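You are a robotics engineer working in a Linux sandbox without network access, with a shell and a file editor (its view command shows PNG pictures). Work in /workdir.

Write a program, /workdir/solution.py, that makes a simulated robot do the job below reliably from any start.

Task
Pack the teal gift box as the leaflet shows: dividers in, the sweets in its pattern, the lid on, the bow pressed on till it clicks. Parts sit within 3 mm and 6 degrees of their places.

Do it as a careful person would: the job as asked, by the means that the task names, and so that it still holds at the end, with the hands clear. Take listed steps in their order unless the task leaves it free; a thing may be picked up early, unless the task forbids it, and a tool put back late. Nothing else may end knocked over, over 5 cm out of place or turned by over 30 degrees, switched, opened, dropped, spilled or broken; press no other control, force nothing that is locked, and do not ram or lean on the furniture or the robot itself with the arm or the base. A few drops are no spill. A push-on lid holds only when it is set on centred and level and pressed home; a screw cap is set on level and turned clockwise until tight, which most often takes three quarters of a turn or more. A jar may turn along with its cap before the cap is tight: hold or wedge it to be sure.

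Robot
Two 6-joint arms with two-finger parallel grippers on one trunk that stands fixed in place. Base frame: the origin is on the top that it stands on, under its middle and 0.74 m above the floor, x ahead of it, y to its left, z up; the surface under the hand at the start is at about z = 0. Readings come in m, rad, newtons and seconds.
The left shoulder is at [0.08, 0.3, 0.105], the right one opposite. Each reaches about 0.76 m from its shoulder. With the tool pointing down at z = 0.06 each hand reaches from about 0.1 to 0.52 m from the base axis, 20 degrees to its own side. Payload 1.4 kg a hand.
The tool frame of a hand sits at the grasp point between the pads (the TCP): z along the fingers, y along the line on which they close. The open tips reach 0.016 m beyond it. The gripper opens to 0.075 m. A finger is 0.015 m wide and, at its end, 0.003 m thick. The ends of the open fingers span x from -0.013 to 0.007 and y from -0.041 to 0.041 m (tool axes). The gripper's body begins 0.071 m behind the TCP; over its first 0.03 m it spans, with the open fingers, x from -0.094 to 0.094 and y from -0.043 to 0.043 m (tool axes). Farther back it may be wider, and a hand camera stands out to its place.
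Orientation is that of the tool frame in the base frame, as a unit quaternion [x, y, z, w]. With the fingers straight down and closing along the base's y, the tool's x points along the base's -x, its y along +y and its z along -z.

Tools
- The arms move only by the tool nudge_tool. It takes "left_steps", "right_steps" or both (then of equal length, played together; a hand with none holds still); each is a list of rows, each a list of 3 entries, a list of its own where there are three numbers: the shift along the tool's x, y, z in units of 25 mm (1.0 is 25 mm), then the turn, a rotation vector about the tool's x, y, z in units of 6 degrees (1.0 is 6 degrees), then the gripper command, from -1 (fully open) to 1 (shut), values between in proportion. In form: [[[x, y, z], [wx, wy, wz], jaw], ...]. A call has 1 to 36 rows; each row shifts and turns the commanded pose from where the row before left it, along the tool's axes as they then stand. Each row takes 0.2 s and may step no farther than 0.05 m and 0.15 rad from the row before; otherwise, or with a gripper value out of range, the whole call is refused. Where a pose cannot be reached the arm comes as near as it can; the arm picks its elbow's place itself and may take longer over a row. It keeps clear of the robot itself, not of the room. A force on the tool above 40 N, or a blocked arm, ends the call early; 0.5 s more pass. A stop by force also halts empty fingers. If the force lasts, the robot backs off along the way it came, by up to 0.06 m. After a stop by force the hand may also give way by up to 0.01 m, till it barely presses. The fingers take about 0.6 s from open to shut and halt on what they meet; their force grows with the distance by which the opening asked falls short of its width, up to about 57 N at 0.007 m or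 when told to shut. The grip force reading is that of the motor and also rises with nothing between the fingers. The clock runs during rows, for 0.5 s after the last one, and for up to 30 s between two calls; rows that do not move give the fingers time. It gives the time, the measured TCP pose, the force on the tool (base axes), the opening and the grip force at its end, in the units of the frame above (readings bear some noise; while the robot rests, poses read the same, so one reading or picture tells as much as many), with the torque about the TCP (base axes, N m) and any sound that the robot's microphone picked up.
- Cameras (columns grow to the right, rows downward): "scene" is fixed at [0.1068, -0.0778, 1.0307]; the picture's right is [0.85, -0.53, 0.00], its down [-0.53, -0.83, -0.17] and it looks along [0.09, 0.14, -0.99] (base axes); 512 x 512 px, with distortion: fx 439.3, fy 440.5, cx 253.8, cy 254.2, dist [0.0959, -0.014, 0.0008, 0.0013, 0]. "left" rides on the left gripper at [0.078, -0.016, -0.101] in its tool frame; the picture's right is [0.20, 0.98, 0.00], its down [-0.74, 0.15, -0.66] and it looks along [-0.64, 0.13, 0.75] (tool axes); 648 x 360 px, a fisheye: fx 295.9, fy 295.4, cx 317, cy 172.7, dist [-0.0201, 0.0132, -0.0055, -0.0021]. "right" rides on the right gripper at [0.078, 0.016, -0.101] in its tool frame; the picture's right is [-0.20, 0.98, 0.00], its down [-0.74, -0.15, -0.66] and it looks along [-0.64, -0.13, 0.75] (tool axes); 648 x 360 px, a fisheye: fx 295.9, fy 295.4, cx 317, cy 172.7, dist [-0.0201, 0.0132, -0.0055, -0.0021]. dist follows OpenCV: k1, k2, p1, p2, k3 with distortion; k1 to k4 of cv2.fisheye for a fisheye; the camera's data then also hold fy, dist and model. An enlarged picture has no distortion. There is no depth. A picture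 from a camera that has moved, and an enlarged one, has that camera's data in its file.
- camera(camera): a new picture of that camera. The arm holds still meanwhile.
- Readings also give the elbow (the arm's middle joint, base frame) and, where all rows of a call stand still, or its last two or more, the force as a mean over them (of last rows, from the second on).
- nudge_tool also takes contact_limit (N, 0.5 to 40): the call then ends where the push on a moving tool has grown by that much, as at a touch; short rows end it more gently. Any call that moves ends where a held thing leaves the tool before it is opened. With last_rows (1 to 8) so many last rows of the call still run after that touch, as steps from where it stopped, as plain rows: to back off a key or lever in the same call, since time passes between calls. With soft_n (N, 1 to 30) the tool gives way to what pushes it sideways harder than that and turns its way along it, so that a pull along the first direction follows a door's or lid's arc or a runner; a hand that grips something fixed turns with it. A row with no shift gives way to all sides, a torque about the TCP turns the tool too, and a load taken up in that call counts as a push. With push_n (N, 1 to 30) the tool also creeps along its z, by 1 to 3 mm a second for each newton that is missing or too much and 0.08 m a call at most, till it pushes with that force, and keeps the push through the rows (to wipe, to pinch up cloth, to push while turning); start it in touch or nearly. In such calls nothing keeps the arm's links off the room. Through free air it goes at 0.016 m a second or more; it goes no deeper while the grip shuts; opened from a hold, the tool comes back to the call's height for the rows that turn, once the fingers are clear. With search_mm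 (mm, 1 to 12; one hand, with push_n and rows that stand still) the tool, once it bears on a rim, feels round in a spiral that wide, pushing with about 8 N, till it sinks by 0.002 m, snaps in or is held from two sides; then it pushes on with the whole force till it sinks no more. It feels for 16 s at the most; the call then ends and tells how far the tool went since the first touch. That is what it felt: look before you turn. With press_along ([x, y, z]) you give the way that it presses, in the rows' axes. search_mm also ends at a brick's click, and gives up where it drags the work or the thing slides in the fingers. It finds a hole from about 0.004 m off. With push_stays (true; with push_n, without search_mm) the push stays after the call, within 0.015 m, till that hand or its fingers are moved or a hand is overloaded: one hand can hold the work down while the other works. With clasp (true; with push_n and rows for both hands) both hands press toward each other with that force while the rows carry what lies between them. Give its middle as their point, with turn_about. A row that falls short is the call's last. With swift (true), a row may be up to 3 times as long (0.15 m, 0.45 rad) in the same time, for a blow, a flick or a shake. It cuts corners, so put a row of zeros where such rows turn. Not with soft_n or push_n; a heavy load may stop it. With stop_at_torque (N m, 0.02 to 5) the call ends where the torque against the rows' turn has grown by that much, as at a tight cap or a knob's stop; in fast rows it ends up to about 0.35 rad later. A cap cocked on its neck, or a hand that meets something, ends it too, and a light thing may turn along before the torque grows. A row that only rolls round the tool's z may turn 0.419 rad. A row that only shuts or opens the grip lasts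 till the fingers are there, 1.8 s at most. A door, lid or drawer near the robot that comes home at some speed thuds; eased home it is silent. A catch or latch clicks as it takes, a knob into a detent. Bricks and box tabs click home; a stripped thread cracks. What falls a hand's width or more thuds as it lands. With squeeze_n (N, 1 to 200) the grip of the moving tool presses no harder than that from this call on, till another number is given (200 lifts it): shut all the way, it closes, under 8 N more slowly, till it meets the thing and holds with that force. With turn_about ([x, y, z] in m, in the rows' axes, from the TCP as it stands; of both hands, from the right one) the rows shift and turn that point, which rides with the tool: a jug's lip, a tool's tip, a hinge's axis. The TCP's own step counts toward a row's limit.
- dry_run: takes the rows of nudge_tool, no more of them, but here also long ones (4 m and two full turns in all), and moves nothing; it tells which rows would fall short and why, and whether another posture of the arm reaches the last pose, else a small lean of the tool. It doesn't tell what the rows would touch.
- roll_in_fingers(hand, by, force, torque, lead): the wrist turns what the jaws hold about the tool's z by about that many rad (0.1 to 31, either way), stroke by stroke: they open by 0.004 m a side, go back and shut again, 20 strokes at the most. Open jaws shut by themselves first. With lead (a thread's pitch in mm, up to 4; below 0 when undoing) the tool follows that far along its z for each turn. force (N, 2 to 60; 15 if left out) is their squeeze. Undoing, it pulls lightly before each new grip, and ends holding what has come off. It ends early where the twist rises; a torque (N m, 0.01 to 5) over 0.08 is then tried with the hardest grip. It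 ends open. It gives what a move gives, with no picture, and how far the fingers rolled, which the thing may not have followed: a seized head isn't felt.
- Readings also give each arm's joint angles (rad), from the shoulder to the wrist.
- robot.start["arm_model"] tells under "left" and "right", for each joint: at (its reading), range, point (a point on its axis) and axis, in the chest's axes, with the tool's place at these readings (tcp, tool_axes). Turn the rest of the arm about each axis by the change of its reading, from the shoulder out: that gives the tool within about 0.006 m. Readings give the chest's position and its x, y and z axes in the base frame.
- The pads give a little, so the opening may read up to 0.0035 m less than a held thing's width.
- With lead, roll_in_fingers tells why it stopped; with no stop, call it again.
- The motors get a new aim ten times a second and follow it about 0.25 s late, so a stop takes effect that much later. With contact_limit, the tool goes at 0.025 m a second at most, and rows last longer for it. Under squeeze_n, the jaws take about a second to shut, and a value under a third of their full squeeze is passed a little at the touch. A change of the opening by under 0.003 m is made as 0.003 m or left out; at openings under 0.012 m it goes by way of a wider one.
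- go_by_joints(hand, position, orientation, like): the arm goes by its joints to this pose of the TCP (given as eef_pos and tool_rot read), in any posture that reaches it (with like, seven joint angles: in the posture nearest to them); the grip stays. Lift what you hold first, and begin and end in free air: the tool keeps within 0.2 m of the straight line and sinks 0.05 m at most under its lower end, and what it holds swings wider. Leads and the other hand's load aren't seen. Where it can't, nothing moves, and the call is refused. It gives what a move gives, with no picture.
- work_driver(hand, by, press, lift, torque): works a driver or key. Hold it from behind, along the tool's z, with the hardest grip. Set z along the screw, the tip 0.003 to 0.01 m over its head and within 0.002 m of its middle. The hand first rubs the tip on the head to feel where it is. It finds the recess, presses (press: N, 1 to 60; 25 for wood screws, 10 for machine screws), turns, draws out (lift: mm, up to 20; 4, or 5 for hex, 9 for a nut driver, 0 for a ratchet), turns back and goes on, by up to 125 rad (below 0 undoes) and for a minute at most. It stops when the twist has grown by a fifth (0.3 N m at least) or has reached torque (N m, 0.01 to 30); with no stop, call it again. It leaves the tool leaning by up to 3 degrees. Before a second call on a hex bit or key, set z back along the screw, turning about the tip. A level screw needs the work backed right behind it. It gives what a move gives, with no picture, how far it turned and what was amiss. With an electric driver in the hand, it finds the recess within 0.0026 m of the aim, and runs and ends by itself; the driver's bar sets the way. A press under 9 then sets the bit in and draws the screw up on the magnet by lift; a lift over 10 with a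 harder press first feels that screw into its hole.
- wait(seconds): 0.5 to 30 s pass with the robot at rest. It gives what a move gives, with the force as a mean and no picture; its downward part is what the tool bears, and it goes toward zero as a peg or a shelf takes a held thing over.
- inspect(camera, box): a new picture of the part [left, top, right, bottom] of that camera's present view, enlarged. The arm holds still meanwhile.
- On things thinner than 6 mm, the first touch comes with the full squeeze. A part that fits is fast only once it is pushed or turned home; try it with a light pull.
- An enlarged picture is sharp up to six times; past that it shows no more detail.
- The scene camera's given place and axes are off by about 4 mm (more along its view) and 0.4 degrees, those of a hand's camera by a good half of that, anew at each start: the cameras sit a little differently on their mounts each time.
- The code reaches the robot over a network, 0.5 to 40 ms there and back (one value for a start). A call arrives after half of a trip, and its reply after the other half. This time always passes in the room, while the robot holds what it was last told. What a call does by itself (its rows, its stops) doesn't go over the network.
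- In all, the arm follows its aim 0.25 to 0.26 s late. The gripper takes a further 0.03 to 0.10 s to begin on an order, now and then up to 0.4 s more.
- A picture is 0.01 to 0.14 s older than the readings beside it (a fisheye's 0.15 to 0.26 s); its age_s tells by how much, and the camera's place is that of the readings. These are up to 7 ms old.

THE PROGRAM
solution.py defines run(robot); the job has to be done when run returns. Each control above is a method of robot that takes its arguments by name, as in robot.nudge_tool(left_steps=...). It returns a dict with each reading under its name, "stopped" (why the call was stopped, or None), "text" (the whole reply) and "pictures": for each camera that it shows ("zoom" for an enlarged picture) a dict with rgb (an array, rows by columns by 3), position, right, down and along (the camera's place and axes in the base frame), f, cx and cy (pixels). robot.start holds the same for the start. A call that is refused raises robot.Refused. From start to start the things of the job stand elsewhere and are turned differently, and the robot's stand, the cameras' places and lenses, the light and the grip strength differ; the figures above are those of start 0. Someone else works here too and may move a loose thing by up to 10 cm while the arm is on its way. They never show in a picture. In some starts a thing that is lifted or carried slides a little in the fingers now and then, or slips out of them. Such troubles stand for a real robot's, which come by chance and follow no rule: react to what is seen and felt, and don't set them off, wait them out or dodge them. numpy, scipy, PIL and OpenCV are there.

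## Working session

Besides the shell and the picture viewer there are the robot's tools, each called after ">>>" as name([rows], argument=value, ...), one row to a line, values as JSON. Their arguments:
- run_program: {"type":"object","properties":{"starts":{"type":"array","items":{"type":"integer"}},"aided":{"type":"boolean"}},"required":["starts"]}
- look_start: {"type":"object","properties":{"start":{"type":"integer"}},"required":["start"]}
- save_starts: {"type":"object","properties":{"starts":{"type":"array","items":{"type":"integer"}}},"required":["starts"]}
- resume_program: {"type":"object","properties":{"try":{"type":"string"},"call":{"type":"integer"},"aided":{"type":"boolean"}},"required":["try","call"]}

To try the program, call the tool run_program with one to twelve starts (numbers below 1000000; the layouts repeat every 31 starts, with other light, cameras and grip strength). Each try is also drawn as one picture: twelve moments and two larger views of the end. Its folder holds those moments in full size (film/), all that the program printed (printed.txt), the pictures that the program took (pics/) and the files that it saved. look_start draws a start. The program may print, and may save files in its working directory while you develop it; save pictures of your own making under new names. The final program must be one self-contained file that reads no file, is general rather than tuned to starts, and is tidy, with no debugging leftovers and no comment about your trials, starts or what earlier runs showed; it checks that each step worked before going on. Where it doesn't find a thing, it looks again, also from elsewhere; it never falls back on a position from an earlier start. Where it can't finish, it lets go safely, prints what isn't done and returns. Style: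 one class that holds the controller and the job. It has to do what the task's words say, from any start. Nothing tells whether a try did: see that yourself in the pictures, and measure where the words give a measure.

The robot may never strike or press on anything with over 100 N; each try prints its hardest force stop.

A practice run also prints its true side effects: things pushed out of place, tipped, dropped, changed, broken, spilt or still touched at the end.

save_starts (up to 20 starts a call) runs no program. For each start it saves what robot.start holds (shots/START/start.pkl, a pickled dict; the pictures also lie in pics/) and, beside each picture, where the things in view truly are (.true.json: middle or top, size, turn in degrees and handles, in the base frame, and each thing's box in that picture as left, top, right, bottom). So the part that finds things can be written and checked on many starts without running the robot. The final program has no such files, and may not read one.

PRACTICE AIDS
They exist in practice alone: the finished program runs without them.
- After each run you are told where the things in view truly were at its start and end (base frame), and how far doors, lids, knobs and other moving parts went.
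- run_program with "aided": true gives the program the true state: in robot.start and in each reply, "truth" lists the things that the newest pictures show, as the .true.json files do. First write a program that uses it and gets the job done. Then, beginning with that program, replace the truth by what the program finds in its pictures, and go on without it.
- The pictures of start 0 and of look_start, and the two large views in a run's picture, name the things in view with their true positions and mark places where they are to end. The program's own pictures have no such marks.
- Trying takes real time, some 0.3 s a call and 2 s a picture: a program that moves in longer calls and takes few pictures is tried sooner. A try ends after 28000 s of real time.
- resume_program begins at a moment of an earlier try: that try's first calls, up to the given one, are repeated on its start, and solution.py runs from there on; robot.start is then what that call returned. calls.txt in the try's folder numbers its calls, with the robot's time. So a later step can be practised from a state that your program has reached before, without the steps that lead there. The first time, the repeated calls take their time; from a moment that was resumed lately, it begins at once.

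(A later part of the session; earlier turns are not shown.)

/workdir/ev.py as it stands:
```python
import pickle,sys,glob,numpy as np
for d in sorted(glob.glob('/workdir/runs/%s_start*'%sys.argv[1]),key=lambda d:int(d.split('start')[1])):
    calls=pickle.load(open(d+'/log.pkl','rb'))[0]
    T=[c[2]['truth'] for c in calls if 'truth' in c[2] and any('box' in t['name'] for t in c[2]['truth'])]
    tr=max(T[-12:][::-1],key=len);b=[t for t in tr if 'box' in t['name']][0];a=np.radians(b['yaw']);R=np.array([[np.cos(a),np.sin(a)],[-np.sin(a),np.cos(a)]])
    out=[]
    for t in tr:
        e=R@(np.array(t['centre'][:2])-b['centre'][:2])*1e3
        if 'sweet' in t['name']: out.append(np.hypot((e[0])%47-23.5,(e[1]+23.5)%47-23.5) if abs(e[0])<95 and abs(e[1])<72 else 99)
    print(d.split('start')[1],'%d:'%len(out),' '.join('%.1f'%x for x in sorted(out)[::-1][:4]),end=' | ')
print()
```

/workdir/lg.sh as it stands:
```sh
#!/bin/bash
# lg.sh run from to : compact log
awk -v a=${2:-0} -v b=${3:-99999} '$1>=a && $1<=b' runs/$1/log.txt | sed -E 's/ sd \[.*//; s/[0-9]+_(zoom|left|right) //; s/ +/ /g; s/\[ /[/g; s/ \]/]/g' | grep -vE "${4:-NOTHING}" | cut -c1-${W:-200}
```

```bash
cd /workdir; cat > ir.sh <<'E'
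#!/bin/bash
# ir.sh RUNDIR from to: irregular events
W=${W:-130} ./lg.sh $1 ${2:-0} ${3:-99999} 'NOTHING' | grep -E "${K:-dropped|failed|edge|near|stopped|shift|turn |blocked|Error|surprise}" | sed -E 's/ grasp=\[[^]]*\]( \[[^]]*\])?//; s/ index.*//; s/np.False_/NOGO/g; s/ miss=.*//; s/ t[0-9]+//; s/array//g; s/stopped why=//'
E
chmod +x ir.sh; for s in 38 41 62 211 203; do echo == $s; ./ir.sh 039_start$s | cut -c1-125; done; python ev.py 039 38 41 211 62 203
```

```text
== 38
44 calibrated sighted=6 shift=[0.1 0. 0. -0. 0.1 -0.]
56 dropped at=[220.1 399.6 93.5] inbox=[269.5 63.8 93.4] t=[]
58 failed 
372 dropped at=[297. -53.8 97.7] inbox=[-158.2 -111.3 97.9] t=[(([218., -132., 20.]), 70)]
374 failed 
402 turn hand=right cost=0.658 turn=53.279 tilt=67.279 heading=109.967 ground=4.993 put=[277.2 -293.1 29.6]
== 41
43 calibrated sighted=6 shift=[-0.1 -0. 0.4 0. 0.1 -0.]
146 dropped at=[268.6 221.4 95.7] inbox=[-9.6 -60. 95.7] t=[(([318., 262., 16.]), 103)]
148 failed 
169 edge cost=0.097 source=[313.5 264.4 18.8] [91. 48.5 23.1]
189 near ok=[True, True, True]
200 near ok=[True, True, True]
585 dropped at=[287.4 74.2 97.9] inbox=[-156.2 -86.8 98.4] t=[]
587 failed 
644 turn hand=left cost=0.166 turn=36.031 tilt=111.031 heading=-107.249 ground=0.372 put=[317.7 131.5 26.6]
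668 turn hand=left cost=1.869 turn=54.934 tilt=68.934 heading=-30.149 ground=0.534 put=[218.7 -122.1 28.2]
672 blocked
683 turn hand=left cost=4.721 turn=0.0 tilt=68.447 heading=-30.655 ground=0.185 put=[292.2 -78.9 30.7]
712 turn hand=right cost=0.227 turn=56.64 tilt=70.64 heading=142.93 ground=5.529 put=[288.5 -82.5 29.4]
== 62
44 calibrated sighted=6 shift=[0. -0. -0. -0.1 -0.1 0.]
117 dropped at=[305.2 277.7 96.9] inbox=[229.4 -112.4 96.8] t=[(([299., 263., 6.]), 93)]
119 failed 
140 edge cost=0.135 source=[290.6 265.4 6.5] [85.6 54.2 54.2]
161 near ok=[True, True, True]
173 near ok=[True, True, True]
186 failed 
273 edge cost=0.63 source=[259.6 74.3 20.5] [-85. 16.5 7.7]
292 near ok=[True, True, True]
304 near ok=[True, True, True]
384 dropped at=[152.9 58.6 95.2] inbox=[-11.2 2.1 95.3] t=[(([145., 8., 19.]), 108)]
386 failed 
403 turn hand=left cost=3.583 turn=35.591 tilt=110.591 heading=172.071 ground=6.342 put=[175. -166.6 30.3]
416 None text=["left hand out of reach, approached as far as the arm can: row 2 (row 2: the arm would meet the ro
416 blocked
428 turn hand=left cost=7.129 turn=0.0 tilt=109.552 heading=172.912 ground=8.107 put=[173.3 -110.4 30.8]
461 turn hand=right cost=0.193 turn=33.079 tilt=108.079 heading=-44.283 ground=3.945 put=[171.7 -113. 30.3]
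493 turn hand=left cost=1.256 turn=54.787 tilt=68.787 heading=59.365 ground=3.14 put=[168.4 -110. 29.5]
== 211
46 calibrated sighted=6 shift=[-0. 0. 0. 0.2 0. -0.]
87 dropped at=[291.8 273.7 93.6] inbox=[-149.1 7.5 93.6] t=[]
89 failed 
398 dropped at=[281.1 -12.3 93.9] inbox=[136.3 -8.9 94.3] t=[]
400 failed 
583 failed 
952 stopped in row 3 (left hand): the held thing left the tool; the commanded pose is now the measured one text=
== 203
46 calibrated sighted=6 shift=[-0.1 -0. 0.1 -0.1 0.1 -0.]
214 dropped at=[316.8 311.7 95.] inbox=[80.4 289.7 95.2] t=[]
216 failed 
742 dropped at=[311.6 -238. 94.] inbox=[182.2 -246.3 95.2] t=[]
744 failed 
38 10: 2.2 2.1 1.7 1.2 | 41 10: 2.3 1.8 1.8 1.6 | 46 10: 99.0 99.0 99.0 99.0 | 62 10: 2.6 1.5 1.5 1.4 | 203 10: 1.9 1.9 1.7 1.6 | 211 10: 2.8 2.5 1.6 1.5 | 
```

```bash
cd /workdir && K='dropped|failed|edge|near|stopped|shift|plan|grip' ./ir.sh 039_start46 | cut -c1-110 | sed -E 's/ F=.*//' | head -50
```

```text
44 calibrated sighted=6 shift=[-0.1 0. 0.3 0.1 0.2 0.]
44 plan kind=long hand=left cost=0.381 source=[151.7 420.1 8.] [0. 0. 102.4]
54 grip opening=2.0
78 plan kind=long hand=left cost=0.384 source=[186.1 428.1 8.] [0. 0. 102.4]
88 grip opening=2.0
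106 plan kind=short hand=left cost=0.164 source=[220.2 435.8 8.] [0. 0. 102.4]
113 grip opening=2.0
131 plan kind=short hand=left cost=0.192 source=[288.4 450.4 8.] [0. 0. 102.7]
141 grip opening=2.0
165 plan kind=short hand=left cost=0.15 source=[254.3 443.3 8.] [0. 0. 102.5]
175 grip opening=2.0
179 dropped at=[277.6 284.8 96.3] inbox=[103. -15.1 96.4] t=[(([269., 338., 9.]), 180)]
181 failed 
189 plan kind=short hand=left cost=0.09 source=[275.7 331.3 8.] [0. 0. 40.7]
203 grip opening=1.8
273 failed 
282 plan kind=short hand=left cost=0.291 source=[280.4 331.5 8.] [0. 0. 39.9]
296 grip opening=1.8
363 failed 
372 shift hand=left cost=0.01 box=[278.8 183.5 -0.] [0. -0. 84.3] home=[250.5 170.5 
396 plan kind=short hand=left cost=0.094 source=[281.9 330.6 8.] [0. 0. 39.3]
413 grip opening=2.0
482 failed 
491 plan kind=short hand=left cost=0.093 source=[281.7 328.7 8.] [0. 0. 38.4]
505 grip opening=2.0
577 failed 
586 plan kind=short hand=left cost=0.092 source=[285. 332.4 8.] [0. 0. 38.3]
602 grip opening=2.0
674 failed 
683 plan kind=short hand=left cost=0.299 source=[303.4 334. 8.] [0. 0. 39.1]
700 grip opening=2.0
772 failed 
781 plan kind=short hand=left cost=4.095 source=[303.4 332.4 8.] [0. 0. 38.9]
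797 grip opening=2.0
863 failed 
872 plan kind=short hand=left cost=4.094 source=[309.6 335.3 8.] [0. 0. 39.1]
889 grip opening=2.0
958 failed 
967 plan kind=short hand=left cost=4.093 source=[314.8 338.1 8.] [0. 0. 38.9]
983 grip opening=2.0
1058 failed 
1067 plan kind=short hand=left cost=4.093 source=[315.9 338.9 8.] [0. 0. 39.3]
1084 grip opening=2.0
1150 failed 
1159 plan kind=short hand=left cost=4.093 source=[317.7 339.6 8.] [0. 0. 39.2]
1178 grip opening=2.0
1253 failed 
1262 plan kind=short hand=left cost=4.092 source=[321.1 342.3 8.] [0. 0. 39.2]
1280 grip opening=2.0
1349 failed 
```

```bash
cd /workdir; ls; wc -l src/*.py; cat build.py; cat ir.sh; cat lg.sh
```

```text
A.npy
D.pkl
Ts.pkl
a1.txt
a2.txt
bowfit.pkl
boxfits.pkl
build.py
bx0.py
dev.py
e1.py
e10.py
e11.py
e12.py
e13.py
e14.py
e15.py
e16.py
e17.py
e18.py
e19.py
e2.py
e3.py
e4.py
e5.py
e6.py
e7.py
e8.py
e9.py
ed.py
ev.py
ex2.py
exlib.py
ir.sh
items.pkl
kin.py
lay.py
lg.sh
m1.py
mont.py
odd.sh
odd2.sh
off.py
p1.py
p2.py
pics
runs
shots
sm.sh
solution.py
src
src_023
src_024
src_032
src_035
src_036
src_old
start0
t.py
t1.py
t10.py
t11.py
t12.py
t12b.py
t13.py
t14.py
t15.py
t16.py
t17.py
t18.py
t19.py
t2.py
t20.py
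t21.py
t22.py
t23.py
t24.py
t25.py
t26.py
t27.py
t28.py
t29.py
t3.py
t30.py
t31.py
t32.py
t33.py
t34.py
t35.py
t36.py
t37.py
t38.py
t39.py
t4.py
t40.py
t41.py
t42.py
t43.py
t44.py
t45.py
t46.py
t47.py
t48.py
t49.py
t5.py
t50.py
t51.py
t52.py
t53.py
t54.py
t55.py
t56.py
t57.py
t58.py
t59.py
t6.py
t60.py
t61.py
t62.py
t63.py
t64.py
t65.py
t66.py
t67.py
t68.py
t69.py
t7.py
t70.py
t71.py
t72.py
t73.py
t74.py
t75.py
t76.py
t77.py
t78.py
t79.py
t8.py
t9.py
tr.py
v
views.pkl
   240 src/a_geom.py
   222 src/b_fit.py
    65 src/c_kin.py
    80 src/d_parts.py
   242 src/e_find.py
   407 src/f_robot.py
   877 src/g_job.py
  2133 total
import sys,glob
src=''.join(open(f).read() for f in sorted(glob.glob('/workdir/src/*.py')))
if sys.argv[1:]==['final']:
    src=''.join(l for l in src.splitlines(True) if '#dev' not in l)
else:
    src+=open('/workdir/dev.py').read()+''.join(open(f).read() for f in sys.argv[1:])
compile(src,'solution.py','exec');open('/workdir/solution.py','w').write(src);print(len(src.splitlines()),'lines')
#!/bin/bash
# ir.sh RUNDIR from to: irregular events
W=${W:-130} ./lg.sh $1 ${2:-0} ${3:-99999} 'NOTHING' | grep -E "${K:-dropped|failed|edge|near|stopped|shift|turn |blocked|Error|surprise}" | sed -E 's/ grasp=\[[^]]*\]( \[[^]]*\])?//; s/ index.*//; s/np.False_/NOGO/g; s/ miss=.*//; s/ t[0-9]+//; s/array//g; s/stopped why=//'
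#!/bin/bash
# lg.sh run from to : compact log
awk -v a=${2:-0} -v b=${3:-99999} '$1>=a && $1<=b' runs/$1/log.txt | sed -E 's/ sd \[.*//; s/[0-9]+_(zoom|left|right) //; s/ +/ /g; s/\[ /[/g; s/ \]/]/g' | grep -vE "${4:-NOTHING}" | cut -c1-${W:-200}
```

```bash
cd /workdir; cat src/g_job.py | sed -n 1,420p
```

```text
    # ------------------------------------------------------------ finding things

    def view_pose(self, hand, point, roll=0.0, height=0.09):
        """A pose within reach from which the hand's camera sees a point, or None.

        The hand stays short of a far point; at a near one it turns aside and goes a little beyond.
        """
        facing, side = self.facing(hand, point), np.copysign(70 * DEG, roll)
        short = [(back, roll * max(0, 1 - back / 0.12), lean)
                 for back in np.arange(0, 0.3, 0.02) for lean in (0, 12, 24)]
        beyond = [(-back, turn, lean) for turn in (roll, side, -side) for back in (0, 0.02, 0.04, 0.06)
                  for lean in (0, -12) if back * np.cos(turn) < 0.025]
        near = norm(point[:2] - self.arms[hand].chain["points"][0, :2]) < 0.2
        for back, turn, lean in beyond if near else short:
            spot = point[:2] - back * np.array([np.cos(facing), np.sin(facing)])
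            goal = pointing_down(np.r_[spot, height], facing + turn, lean * DEG)
            if self.strain(hand, goal, 0) < CRAMPED:
                return goal
        return None

    def add_view(self, name, pictures):
        """Keeps pictures for the finders, masked where they show the robot or the dividers that are already in."""
        for picture in pictures:
            known = placed(self.in_camera(name, "box"), self.contents() * self.kind.slender)
            picture["hidden"] = shadow(picture, self.blockers(name) + known)
        if name != "scene" or not self.views or self.views[-1].name != "scene":
            self.views.append(SimpleNamespace(name=name, pictures=[], gone=[]))
        self.views[-1].pictures += pictures
        self.views[-1].finds = {}

    def view_from_above(self, stance):
        """Takes enlarged pictures of the whole table, with the arms swung aside."""
        self.park(*HANDS, stance=stance)
        lens = self.robot.start["pictures"]["scene"]
        table = np.stack(np.meshgrid(np.linspace(0.08, 0.52, 12), np.linspace(-0.55, 0.7, 32), 0), -1)
        pixels = project(lens, apply(inv(self.camera("scene")), table.reshape(-1, 3)))
        size = int(0.36 * lens["rgb"].shape[0])
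        corners = itertools.product(np.linspace(0, lens["rgb"].shape[0] - size, 3).astype(int), repeat=2)
        tiles = [np.r_[corner, np.add(corner, size)].tolist() for corner in corners
                 if (np.abs(pixels - corner - size / 2).max(1) < 0.42 * size).any()]
        self.add_view("scene", [self.picture("scene", tile) for tile in tiles])

    def view_from_hand(self, hand):
        """Takes pictures of the table with a free hand's camera, from places that differ a little each time."""
        if hand == self.holder:
            return
        self.set_jaw(hand, FULL_OPENING)
        foot, pictures = self.arms[hand].chain["points"][0], []
        side = np.sign(foot[1])
        for ahead, outward, yaw in TOUR:
            spots = self.random.uniform((-0.02, -0.03, -25), (0.01, 0, 25), (12, 3)) + (ahead, outward, yaw)
            goals = (pointing_down((foot[0] + x, foot[1] + side * y, 0.135), side * turn * DEG) for x, y, turn in spots)
            if self.go(hand, next((goal for goal in goals if self.strain(hand, goal, 0) < CRAMPED), None)):
                pictures.append(self.picture(hand))
                self.add_view(hand, pictures[-1:])
        self.add_view(hand, pictures)

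    def forget_views(self):
        self.views, self.looks = [], 0

    def finds(self, finder, name):
        """What the present views show of this name, less what has been taken since."""
        found = []
        for view in self.views:
            if finder not in view.finds:
                for picture in view.pictures * (view.name == "scene"):
                    picture["camera"] = self.camera("scene")
                view.finds[finder] = finder(view.pictures)
            for T in view.finds[finder][name]:
                if all(norm(gap(T, other)[:2]) > 0.018 for other in found + view.gone):
                    found.append(T)
        return found

    def search(self, finder, name, count=1, wanted=lambda T: True):
        """Finds things of a name, in ever more thorough looks over the table till there are that many."""
        looks = [(self.view_from_above, 0), (self.view_from_above, 1)] + [(self.view_from_hand, h) for h in HANDS]
        while True:
            found = list(filter(wanted, self.finds(finder, name)))
            self.note("search", name=name, looks=self.looks, found=np.array([T[:2, 3] * 1e3 for T in found]).round().tolist())  #dev
            if len(found) >= count or self.looks == len(looks):
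                return found
            look, argument = looks[self.looks]
            look(argument)
            self.looks += 1

    def packed_sweets(self):
        return [at for kind, at in self.packed if kind.shape is SWEET]

    def in_box(self, T, margin=0.0):
        return (np.abs(apply(inv(self.estimate("box")), T[:3, 3])[:2]) - margin < (0.1, 0.077)).all()

    def strayed(self, T):
        """Whether a part lies elsewhere than those of its kind first did."""
        return bool(self.homes) and all(norm(gap(T, home)[:2]) > 0.015 for home in self.homes)

    def perched(self, T):
        """Whether a part at this pose may have fallen onto the box."""
        return bool(self.lost) and self.strayed(T) and self.in_box(T, self.kind.perch[0] * MM)

    def strays_in_cells(self):
        """The poses of the cells that hold a sweet which was not packed there, from a few looks into the box."""
        cells = [cell for cell in CELLS if all(norm(gap(cell, at)[:2]) > 0.02 for at in self.packed_sweets())]
        hand, filled = nearer_hand(self.estimate("box")), []
        self.set_jaw(hand, FULL_OPENING)
        for roll in np.radians([0, 60, -60]):
            if cells and self.go(hand, self.view_pose(hand, self.estimate("box")[:3, 3], roll, 0.11)):
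                if self.sight_box(hand, self.wide_picture(hand)):
                    picture, box = self.picture(hand), self.in_camera(hand, "box")
                    answers = [cell_is_filled(picture, box @ cell, self.in_the_way(hand)) for cell in cells]
                    self.note("cells", share=[cell_is_filled(picture, box @ cell, self.in_the_way(hand)) is not None and int(100 * cell_is_filled.last) for cell in cells])  #dev
                    filled += [cell for cell, answer in zip(cells, answers) if answer]
                    cells = [cell for cell, answer in zip(cells, answers) if answer is None]
        return [self.estimate("box") @ cell for cell in filled]

    def loose_parts(self, count):
        """Where parts of the present kind lie that are not yet packed; any that fell into the box come first.

        What is found at the robot's own feet, or where two close looks showed nothing, is no part.
        """
        def unpacked(T):
            if norm(self.posts - T[:2, 3]).min() < 0.075 or sum(norm(gap(T, M)[:2]) < 0.02 for M in self.mirages) > 1:
                return False
            if self.kind.shape is not SWEET:
                return not self.in_box(T) or self.perched(T)
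            return all(norm(gap(self.estimate("box") @ at, T)[:2]) > 0.025 for at in self.packed_sweets())

        strays = list(filter(unpacked, self.strays_in_cells())) if self.lost and self.kind.shape is SWEET else []
        if strays:
            return strays
        finder = find_fallen_dividers if self.lost and self.kind.slender else self.kind.finder
        found = self.search(finder, self.kind.name, count, unpacked)
        found = [raised(T, self.perched(T) * self.kind.perch[1] * MM) for T in found or filter(unpacked, self.lost)]
        return [T for T in found if self.in_box(T) and self.setbacks(None, T) < 4] or found

    def locate_box(self):
        """Finds the box anew, wherever it is, and keeps its ends as they were; a laden arm may have to make way."""
        self.forget_views()
        found = self.search(find_box, "box")
        if not found:
            self.put_back()
            self.forget_views()
            found = self.search(find_box, "box")
        if not found:
            raise Unfinished("the box is not to be found")
        yaw = yaw_of(self.estimate("box") if self.box_home is None else self.box_home)
        T = flat(*found[0][:2, 3], yaw + wrap(yaw_of(found[0]) - yaw, np.pi))
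        self.assume("box", T, spread((10, 10, 0.3), (0.05, 0.05, 3)))
        self.sight("scene", [self.enlarged("scene", T[:3, 3], 0.16)], "box", BOX, self.teal())
        if self.box_home is None:
            self.box_home = flat(*T[:2, 3], yaw_of(T))

    # ------------------------------------------------------------ close looks

    def wide_picture(self, hand):
        return self.picture(hand, [144, 0, 504, 360])

    def contents(self):
        """The solids that stand in the box, in its frame."""
        return [s for kind, place in self.packed for s in placed(place, kind.shape)]

    def in_the_way(self, hand):
        """What may hide a sweet from a hand's camera, in that camera's frame."""
        return self.blockers(hand) + placed(self.in_camera(hand, "box"), BOX_WALLS + self.contents())

    def lid_is_on(self):
        return any(kind.name == "lid" for kind, _ in self.packed)

    def teal(self):
        """The box's colour, which is paler where it may be seen through the lid."""
        return "veiled teal" if self.kind.name in ("lid", "bow") else "teal"

    def sight_box(self, hand, wide):
        """Measures the box, which may have been nudged since the last look; by its lid once that is on."""
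        self.doubt("box", spread((0.2, 0.2, 0), (0, 0, 0.1)))
        slack = spread((6, 6, 0), (0, 0, 3))
        if self.lid_is_on():
            return self.sight(hand, [wide], "box", placed(flat(0, 0, 0, FLANGE), LID_LINES), "trim", BOX_WALLS, slack)
        sweets = [s for at in self.packed_sweets() for s in placed(at, SWEET)]
        return self.sight(hand, [self.picture(hand), wide], "box", BOX, self.teal(), sweets, slack)

    def part_pose(self):
        return self.estimate("part") if self.holder is None else self.tool(self.holder) @ self.estimate("part")

    def toppled(self):
        return tilt_of(self.part_pose()) > 45 * DEG

    def sight_part(self, hand, wide=None, any_yaw=False):
        """Measures the part by each of its marks; the last mark decides whether it was seen."""
        for solids, colour, close in self.kind.marks:
            middle = apply(self.part_pose(), corners_of(solids).mean(0))
            picture = self.enlarged(hand, middle, 0.07) if close else wide or self.wide_picture(hand)
            if any_yaw and self.kind.yaw_step and solids is self.kind.marks[-1][0]:
                self.find_yaw(hand, picture, solids, colour)
            seen = self.sight(hand, [picture], "part", solids, colour, BOX_WALLS + self.contents(),
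                              slack=self.kind.slides_within if self.holder else None)
        if seen and solids is SWEET and not (self.holder or self.toppled()):
            T = self.in_camera(hand, "part")
            seen = (flavour_at(picture, apply(T, UP * BALL)) == self.kind.name
                    and grain_mismatch(picture, T, self.in_the_way(hand)) < 0.25)
            self.note("flavour", ok=seen, rgb=np.array(flavour_at.last), m=grain_mismatch(picture, T, self.in_the_way(hand)))  #dev
        return seen

    def sight_loose(self, hand):
        """Measures a part that is to be taken, and the box too if the fingers must go into one of its cells."""
        if self.kind.shape is SWEET and self.in_box(self.estimate("part")):
            self.sight_box(hand, self.wide_picture(hand))
        return self.sight_part(hand)

    def find_yaw(self, hand, picture, solids, colour):
        """Tries every yaw of the part, and starts its estimate anew from the best."""
        step, angles, tries = self.kind.yaw_step, self.read_angles(hand), []
        guess, _, prior = self.forecast(lambda state: self.in_camera(hand, "part", angles, state))
        for turn in (flat(0, 0, yaw * DEG) for yaw in range(0, 180, step)):
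            axes = np.kron(np.eye(2), turn[:3, :3])
            doubt = 2 * axes.T @ prior @ axes + spread(1.4, (0.5, 0.5, step / 2))
            tries.append(search_outline(picture, solids, colour, guess @ turn, doubt, self.blockers(hand), 1000))
        T = self.camera(hand) @ max(tries, key=lambda pair: pair[0])[1]
        if self.strayed(T):
            self.assume("part", T, spread(2, 2))
        else:
            self.assume("part", flat(*T[:2, 3], yaw_of(T)), spread((2, 2, 0.5), (0.1, 0.1, 2)))

    def sweet_lies(self, hand, T):
        """The scores and poses in the hand's camera of the ways in which a sweet may lie there; upright first."""
        lies = [flat(0, 0, heading * DEG) @ pose(turn=(0, tilt * DEG, 0)) @ pose(-UP * BALL)
                for heading, tilt in [*itertools.product(range(0, 360, 30), (70, 115)), (0, 175)]]
        picture = self.enlarged(hand, apply(T, UP * BALL), 0.07)
        eye, blockers = inv(self.camera(hand)), self.in_the_way(hand)
        fits = [fit_outline([picture], SWEET, "rough", eye @ T, spread((7, 7, 2), 0.1), blockers)]
        for guess in eye @ pose(apply(inv(eye) @ fits[0].pose, UP * BALL)) @ lies:
            fits.append(refine_outline([picture], SWEET, "rough", guess, spread(3, (12, 5, 0.1)), blockers, guess))
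        return [(fit.share - 1.5 * grain_mismatch(picture, fit.pose, blockers) + 0.1 * (fit is fits[0]), fit.pose)
                for fit in fits]

    def divider_lies(self, hand, T):
        """The same for a divider, which may stand or lie on either face."""
        picture, blockers, lies = self.wide_picture(hand), self.in_the_way(hand), []
        line = inv(self.camera(hand)) @ flat(*apply(T, UP * 0.009)[:2], yaw_of(T), 0.025 if self.in_box(T) else 0.015)
        for turn in (pose(turn=(roll * DEG, 0, 0)) for roll in (0, 90, -90)):
            axes = np.kron(np.eye(2), turn[:3, :3])
            doubt = axes.T @ spread((8, 6, 10), (12, 5, 3)) @ axes
            fit = fit_outline([picture], self.kind.shape, "gold", line @ turn @ pose(-UP * 0.009), doubt, blockers)
            self.note("fit", fit=vars(fit), guess=line @ turn @ pose(-UP * 0.009), prior=doubt, colour="gold", pictures=[picture], solids=self.kind.shape, blockers=blockers)  #dev
            lies.append((fit.share, fit.pose))
        return lies

    def find_lie(self, hand, lies, doubt):
        """Tries the ways in which the part may lie, seen from three sides; its estimate starts anew from the best."""
        T, views = self.estimate("part"), []
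        for roll in np.radians([0, 70, -70]):
            if not roll or self.go(hand, self.view_pose(hand, T[:3, 3], roll, T[2, 3] + 0.075)):
                views.append([(score, self.camera(hand) @ lie) for score, lie in lies(hand, T)])
                upright, *others = (score for score, _ in views[-1])
                self.note("lie", upright=upright, best=max(others))  #dev
                if upright > max(0.55, *others) + 0.1:
                    break
        best = max(zip(*views), key=lambda lie: sum(score for score, _ in lie))
        T = max(best, key=lambda view: view[0])[1]
        self.assume("part", T, doubt if tilt_of(T) > 45 * DEG else self.kind.found_within)

    def calibrate(self):
        """Learns the arms' errors from their fingers and from views of the box; anew if the box moved meanwhile."""
        for attempt in range(4):
            self.start_filter()
            self.locate_box()
            before, sighted = self.in_camera("scene", "box"), 0
            for hand in HANDS[::-1]:
                for roll, opening in ((0, FULL_OPENING), (-75 * DEG, 0.03), (75 * DEG, 0.055)):
                    self.set_jaw(hand, opening)
                    self.go(hand, self.view_pose(hand, self.estimate("box")[:3, 3], roll))
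                    wide = self.wide_picture(hand)
                    self.sight_fingers(hand, wide)
                    sighted += self.sight_box(hand, wide)
            self.locate_box()
            shift = step_of(inv(before) @ self.in_camera("scene", "box"))
            self.note("calibrated", sighted=sighted, shift=np.r_[shift[:3] * 1e3, shift[3:] / DEG])  #dev
            if sighted >= 5 - attempt and norm(shift[:2]) < 4 * MM and abs(shift[5]) < 2 * DEG:
                return

    # ------------------------------------------------------------ planning

    def elbow_room(self, hand, T):
        """How far the hand at this pose is from the arms' shoulders and the camera's pole."""
        corners = apply(T, HAND_CORNERS * (1, 1 if hand == "left" else -1, 1))
        needed = np.interp(corners[:, 2], (0.095, 0.14, 0.19), (0.068, 0.052, 0.03))
        return (norm(corners[:, None, :2] - self.posts).min(1) - needed).min()

    def strain(self, hand, T, clearance=0.04):
        """How awkward it is to hold the tool at a pose and this far above it; infinite if it cannot be.

        A pose so near to the robot itself that the arm may decline it costs CRAMPED or more.
        """
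        chain = self.arms[hand].chain
        roll = abs(wrap(yaw_of(T) + np.pi - self.facing(hand, T[:3, 3])))
        space = self.elbow_room(hand, T)
        if roll > 2.3 or space < -0.012 or not 0.08 < norm(T[:2, 3] - chain["points"][0, :2]) < 0.62:
            return np.inf
        low = self.angles_for(hand, T)
        room = min(joint_room(chain, low), joint_room(chain, self.angles_for(hand, raised(T, clearance))))
        if room < 0.06:
            return np.inf
        space = min(space, self.elbow_room(hand, forward(chain, low)[0]))
        return 6 * max(0, 0.25 - room) + 0.1 * roll + 70 * max(0, 0.03 - space) + CRAMPED * (space < 0.008)

    def easiest(self, hand, T, turns, grasp):
        """Among the turned poses that are alike for a part, the easiest to reach, with its strain."""
        facing = self.facing(hand, T[:3, 3]) + np.pi
        options = sorted((T @ flat(0, 0, 2 * np.pi * k / turns) for k in range(turns)),
                         key=lambda option: abs(wrap(yaw_of(option @ grasp) - facing)))
        best = (np.inf, options[0])
        for option in options[:max(2, turns // 2)]:
            tool = option @ grasp
            cost = self.strain(hand, tool) + self.setbacks(hand, tool) + self.pinch(tool, self.kind.parting + 1.5)
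            best = min(best, (cost, option), key=lambda pair: pair[0])
            if cost < 0.15:
                break
        return best

    def setbacks(self, hand, T):
        """The cost of a tool pose near which tries have failed; the more alike, the higher."""
        steps = [(other == hand, gap(T, tried), tried[:3, 1]) for other, tried in self.failures]
        return sum(1 + same * (1 + 2 * (norm(step[3:]) < 0.1)) + 2 * (abs(T[:3, 1] @ across) > 0.98)
                   for same, step, across in steps if norm(step[:2]) < 0.02)

    def into_cell(self, T, opening):
        """A tool pose at a sweet, shifted till fingers this many mm apart go into its cell, and the room they lack."""
        if self.kind.shape is not SWEET or not self.in_box(T):
            return T, 0.0
        half, box = (opening / 2 + 3.3) * MM, self.estimate("box")
        corners = apply(inv(box) @ T, [(x, y, FINGER_TIP) for x in (-0.0073, 0.0063) for y in (-half, half)])[:, :2]
        corners += wrap(corners.mean(0) - (PITCH / 2, 0), PITCH) - corners.mean(0)
        low, high = -0.0213 - corners.min(0), 0.0213 - corners.max(0)
        shift = np.where(low < high, np.minimum(np.maximum(0, low), high), (low + high) / 2)
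        return moved(T, box[:3, :2] @ shift), max(0, *(low - high))

    def pinch(self, T, opening):
        """The cost of a tool pose at a sweet, for what the fingers lack of room beside it."""
        shifted, lack = self.into_cell(T, opening)
        return (0.3 * norm(gap(shifted, T)[:3]) + lack) / MM

    def ways(self, sources, places):
        """For each source and each place in the box's frame, the easiest way to carry the part there."""
        kind = self.kind
        ways = [[SimpleNamespace(cost=np.inf) for _ in places] for _ in sources]
        for lean, hand, (x, yaw) in itertools.product(np.radians([0, 10, -10, 19, -19, 27]), HANDS, kind.holds):
            toll = 1.5 * abs(lean) + 0.006 * max(0, x) + 0.3 * (kind.name == "bow" and yaw % 45 > 0)
            if max(way.cost for row in ways for way in row) <= toll or (lean < 0 and x > 50):
                continue
            grasp = tips_at((x * MM, 0, kind.tips * MM), yaw * DEG, lean) @ pose((-3 * MM * np.sign(lean), 0, 0))
            picks = [self.easiest(hand, T, kind.turns[0], grasp) for T in sources]
            puts = [self.easiest(hand, self.estimate("box") @ place, kind.turns[1], grasp) for place in places]
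            for (i, pick), (j, put) in itertools.product(enumerate(picks), enumerate(puts)):
                cost = pick[0] + put[0] + toll + 2 * norm(gap(pick[1], put[1])[3:]) * (kind.name == "lid")
                if cost < ways[i][j].cost:
                    ways[i][j] = SimpleNamespace(cost=cost, hand=hand, grasp=grasp, source=pick[1], goal=put[1],
                                                 place=places[j])
        return ways

    def choose(self, sources, places):
        """The way to the first place that can be served, with the parts shared out best; None if none can."""
        ways = self.ways(sources, places)
        costs = np.minimum([[way.cost for way in row] for row in ways], 100)
        pairs = [(j, i) for i, j in zip(*optimize.linear_sum_assignment(costs)) if costs[i, j] < 100]
        return ways[min(pairs)[1]][min(pairs)[0]] if pairs else None

    # ------------------------------------------------------------ taking and placing

    def settle(self, hand, aim, hover, look, tolerance):
        """Hovers over the pose that aim gives, looking and correcting till the tool is right above it."""
        for attempt in range(6):
            if not (self.go(hand, raised(aim(), hover * MM)) and look()):
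                return False
            miss = gap(raised(aim(), hover * MM), self.tool(hand))
            error = norm(miss[:2]) / MM + self.kind.radius * norm(miss[3:]) + 0.2 * abs(miss[2]) / MM
            self.note("settle", miss=np.r_[miss[:3] * 1e3, miss[3:] / DEG], error=error)  #dev
            if error < tolerance * (1 + 0.2 * attempt):
                return True
        return False

    def stand_off(self, hand, T, back, up):
        """Moves to a look at where the tool is to go, from behind and above as far as there is room."""
        for shift in (back, back / 2, 0):
            goal = moved(T, shift * flat(0, 0, yaw_of(T))[:3, 0] + up * UP)
            if self.strain(hand, goal, 0) < (CRAMPED if shift == 0 else 1.2):
                return self.go(hand, goal)
        return self.go(hand, raised(T, 0.04))

    def view_part(self, hand, T, roll=0.0):
        """Moves to a look at a part at this pose; a slender one is seen from its side."""
        if self.kind.slender:
            across = wrap(yaw_of(T) + np.pi / 2 - self.facing(hand, T[:3, 3]), np.pi)
            roll = across - np.clip(across, -30 * DEG, 30 * DEG) + roll / 2
        return self.go(hand, self.view_pose(hand, T[:3, 3], roll, T[2, 3] + (self.kind.top + 45) * MM))

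    def expect(self, T, doubt):
        """Starts the part's estimate at a pose; one that has strayed from where it first lay may lie on something."""
        self.assume("part", T, doubt * self.kind.found_within)
        if self.perched(T) or (self.strayed(T) and not self.in_box(T)):
            self.doubt("part", doubt * self.kind.strays_within)

    def spot(self, way):
        """Looks from a distance whether the part is where it was found, and how it lies."""
        hand = way.hand
        self.expect(way.source, 1.0)
        self.set_jaw(hand, FULL_OPENING)
        if not ((self.kind.slender and self.view_part(hand, way.source))
                or self.stand_off(hand, way.source @ way.grasp, 0.04, 0.045)):
            return False
        seen = self.sight_part(hand, any_yaw=True)
        doubtful = (self.share < 0.8 or not seen) and (self.share > 0.3 or self.in_box(way.source))
        if self.kind.shape is SWEET and doubtful:
            self.find_lie(hand, self.sweet_lies, spread(2, (4, 4, 0.1)))
            return self.sight_part(hand)
        doubtful = 0.3 < self.share < 0.6 or (self.lost and (self.share < 0.7 or self.strayed(way.source)))
        if self.kind.slender and doubtful:
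            self.find_lie(hand, self.divider_lies, spread(3, (12, 3, 3)))
            return self.sight_part(hand) and self.view_part(hand, self.estimate("part")) and self.sight_part(hand)
        return seen
```

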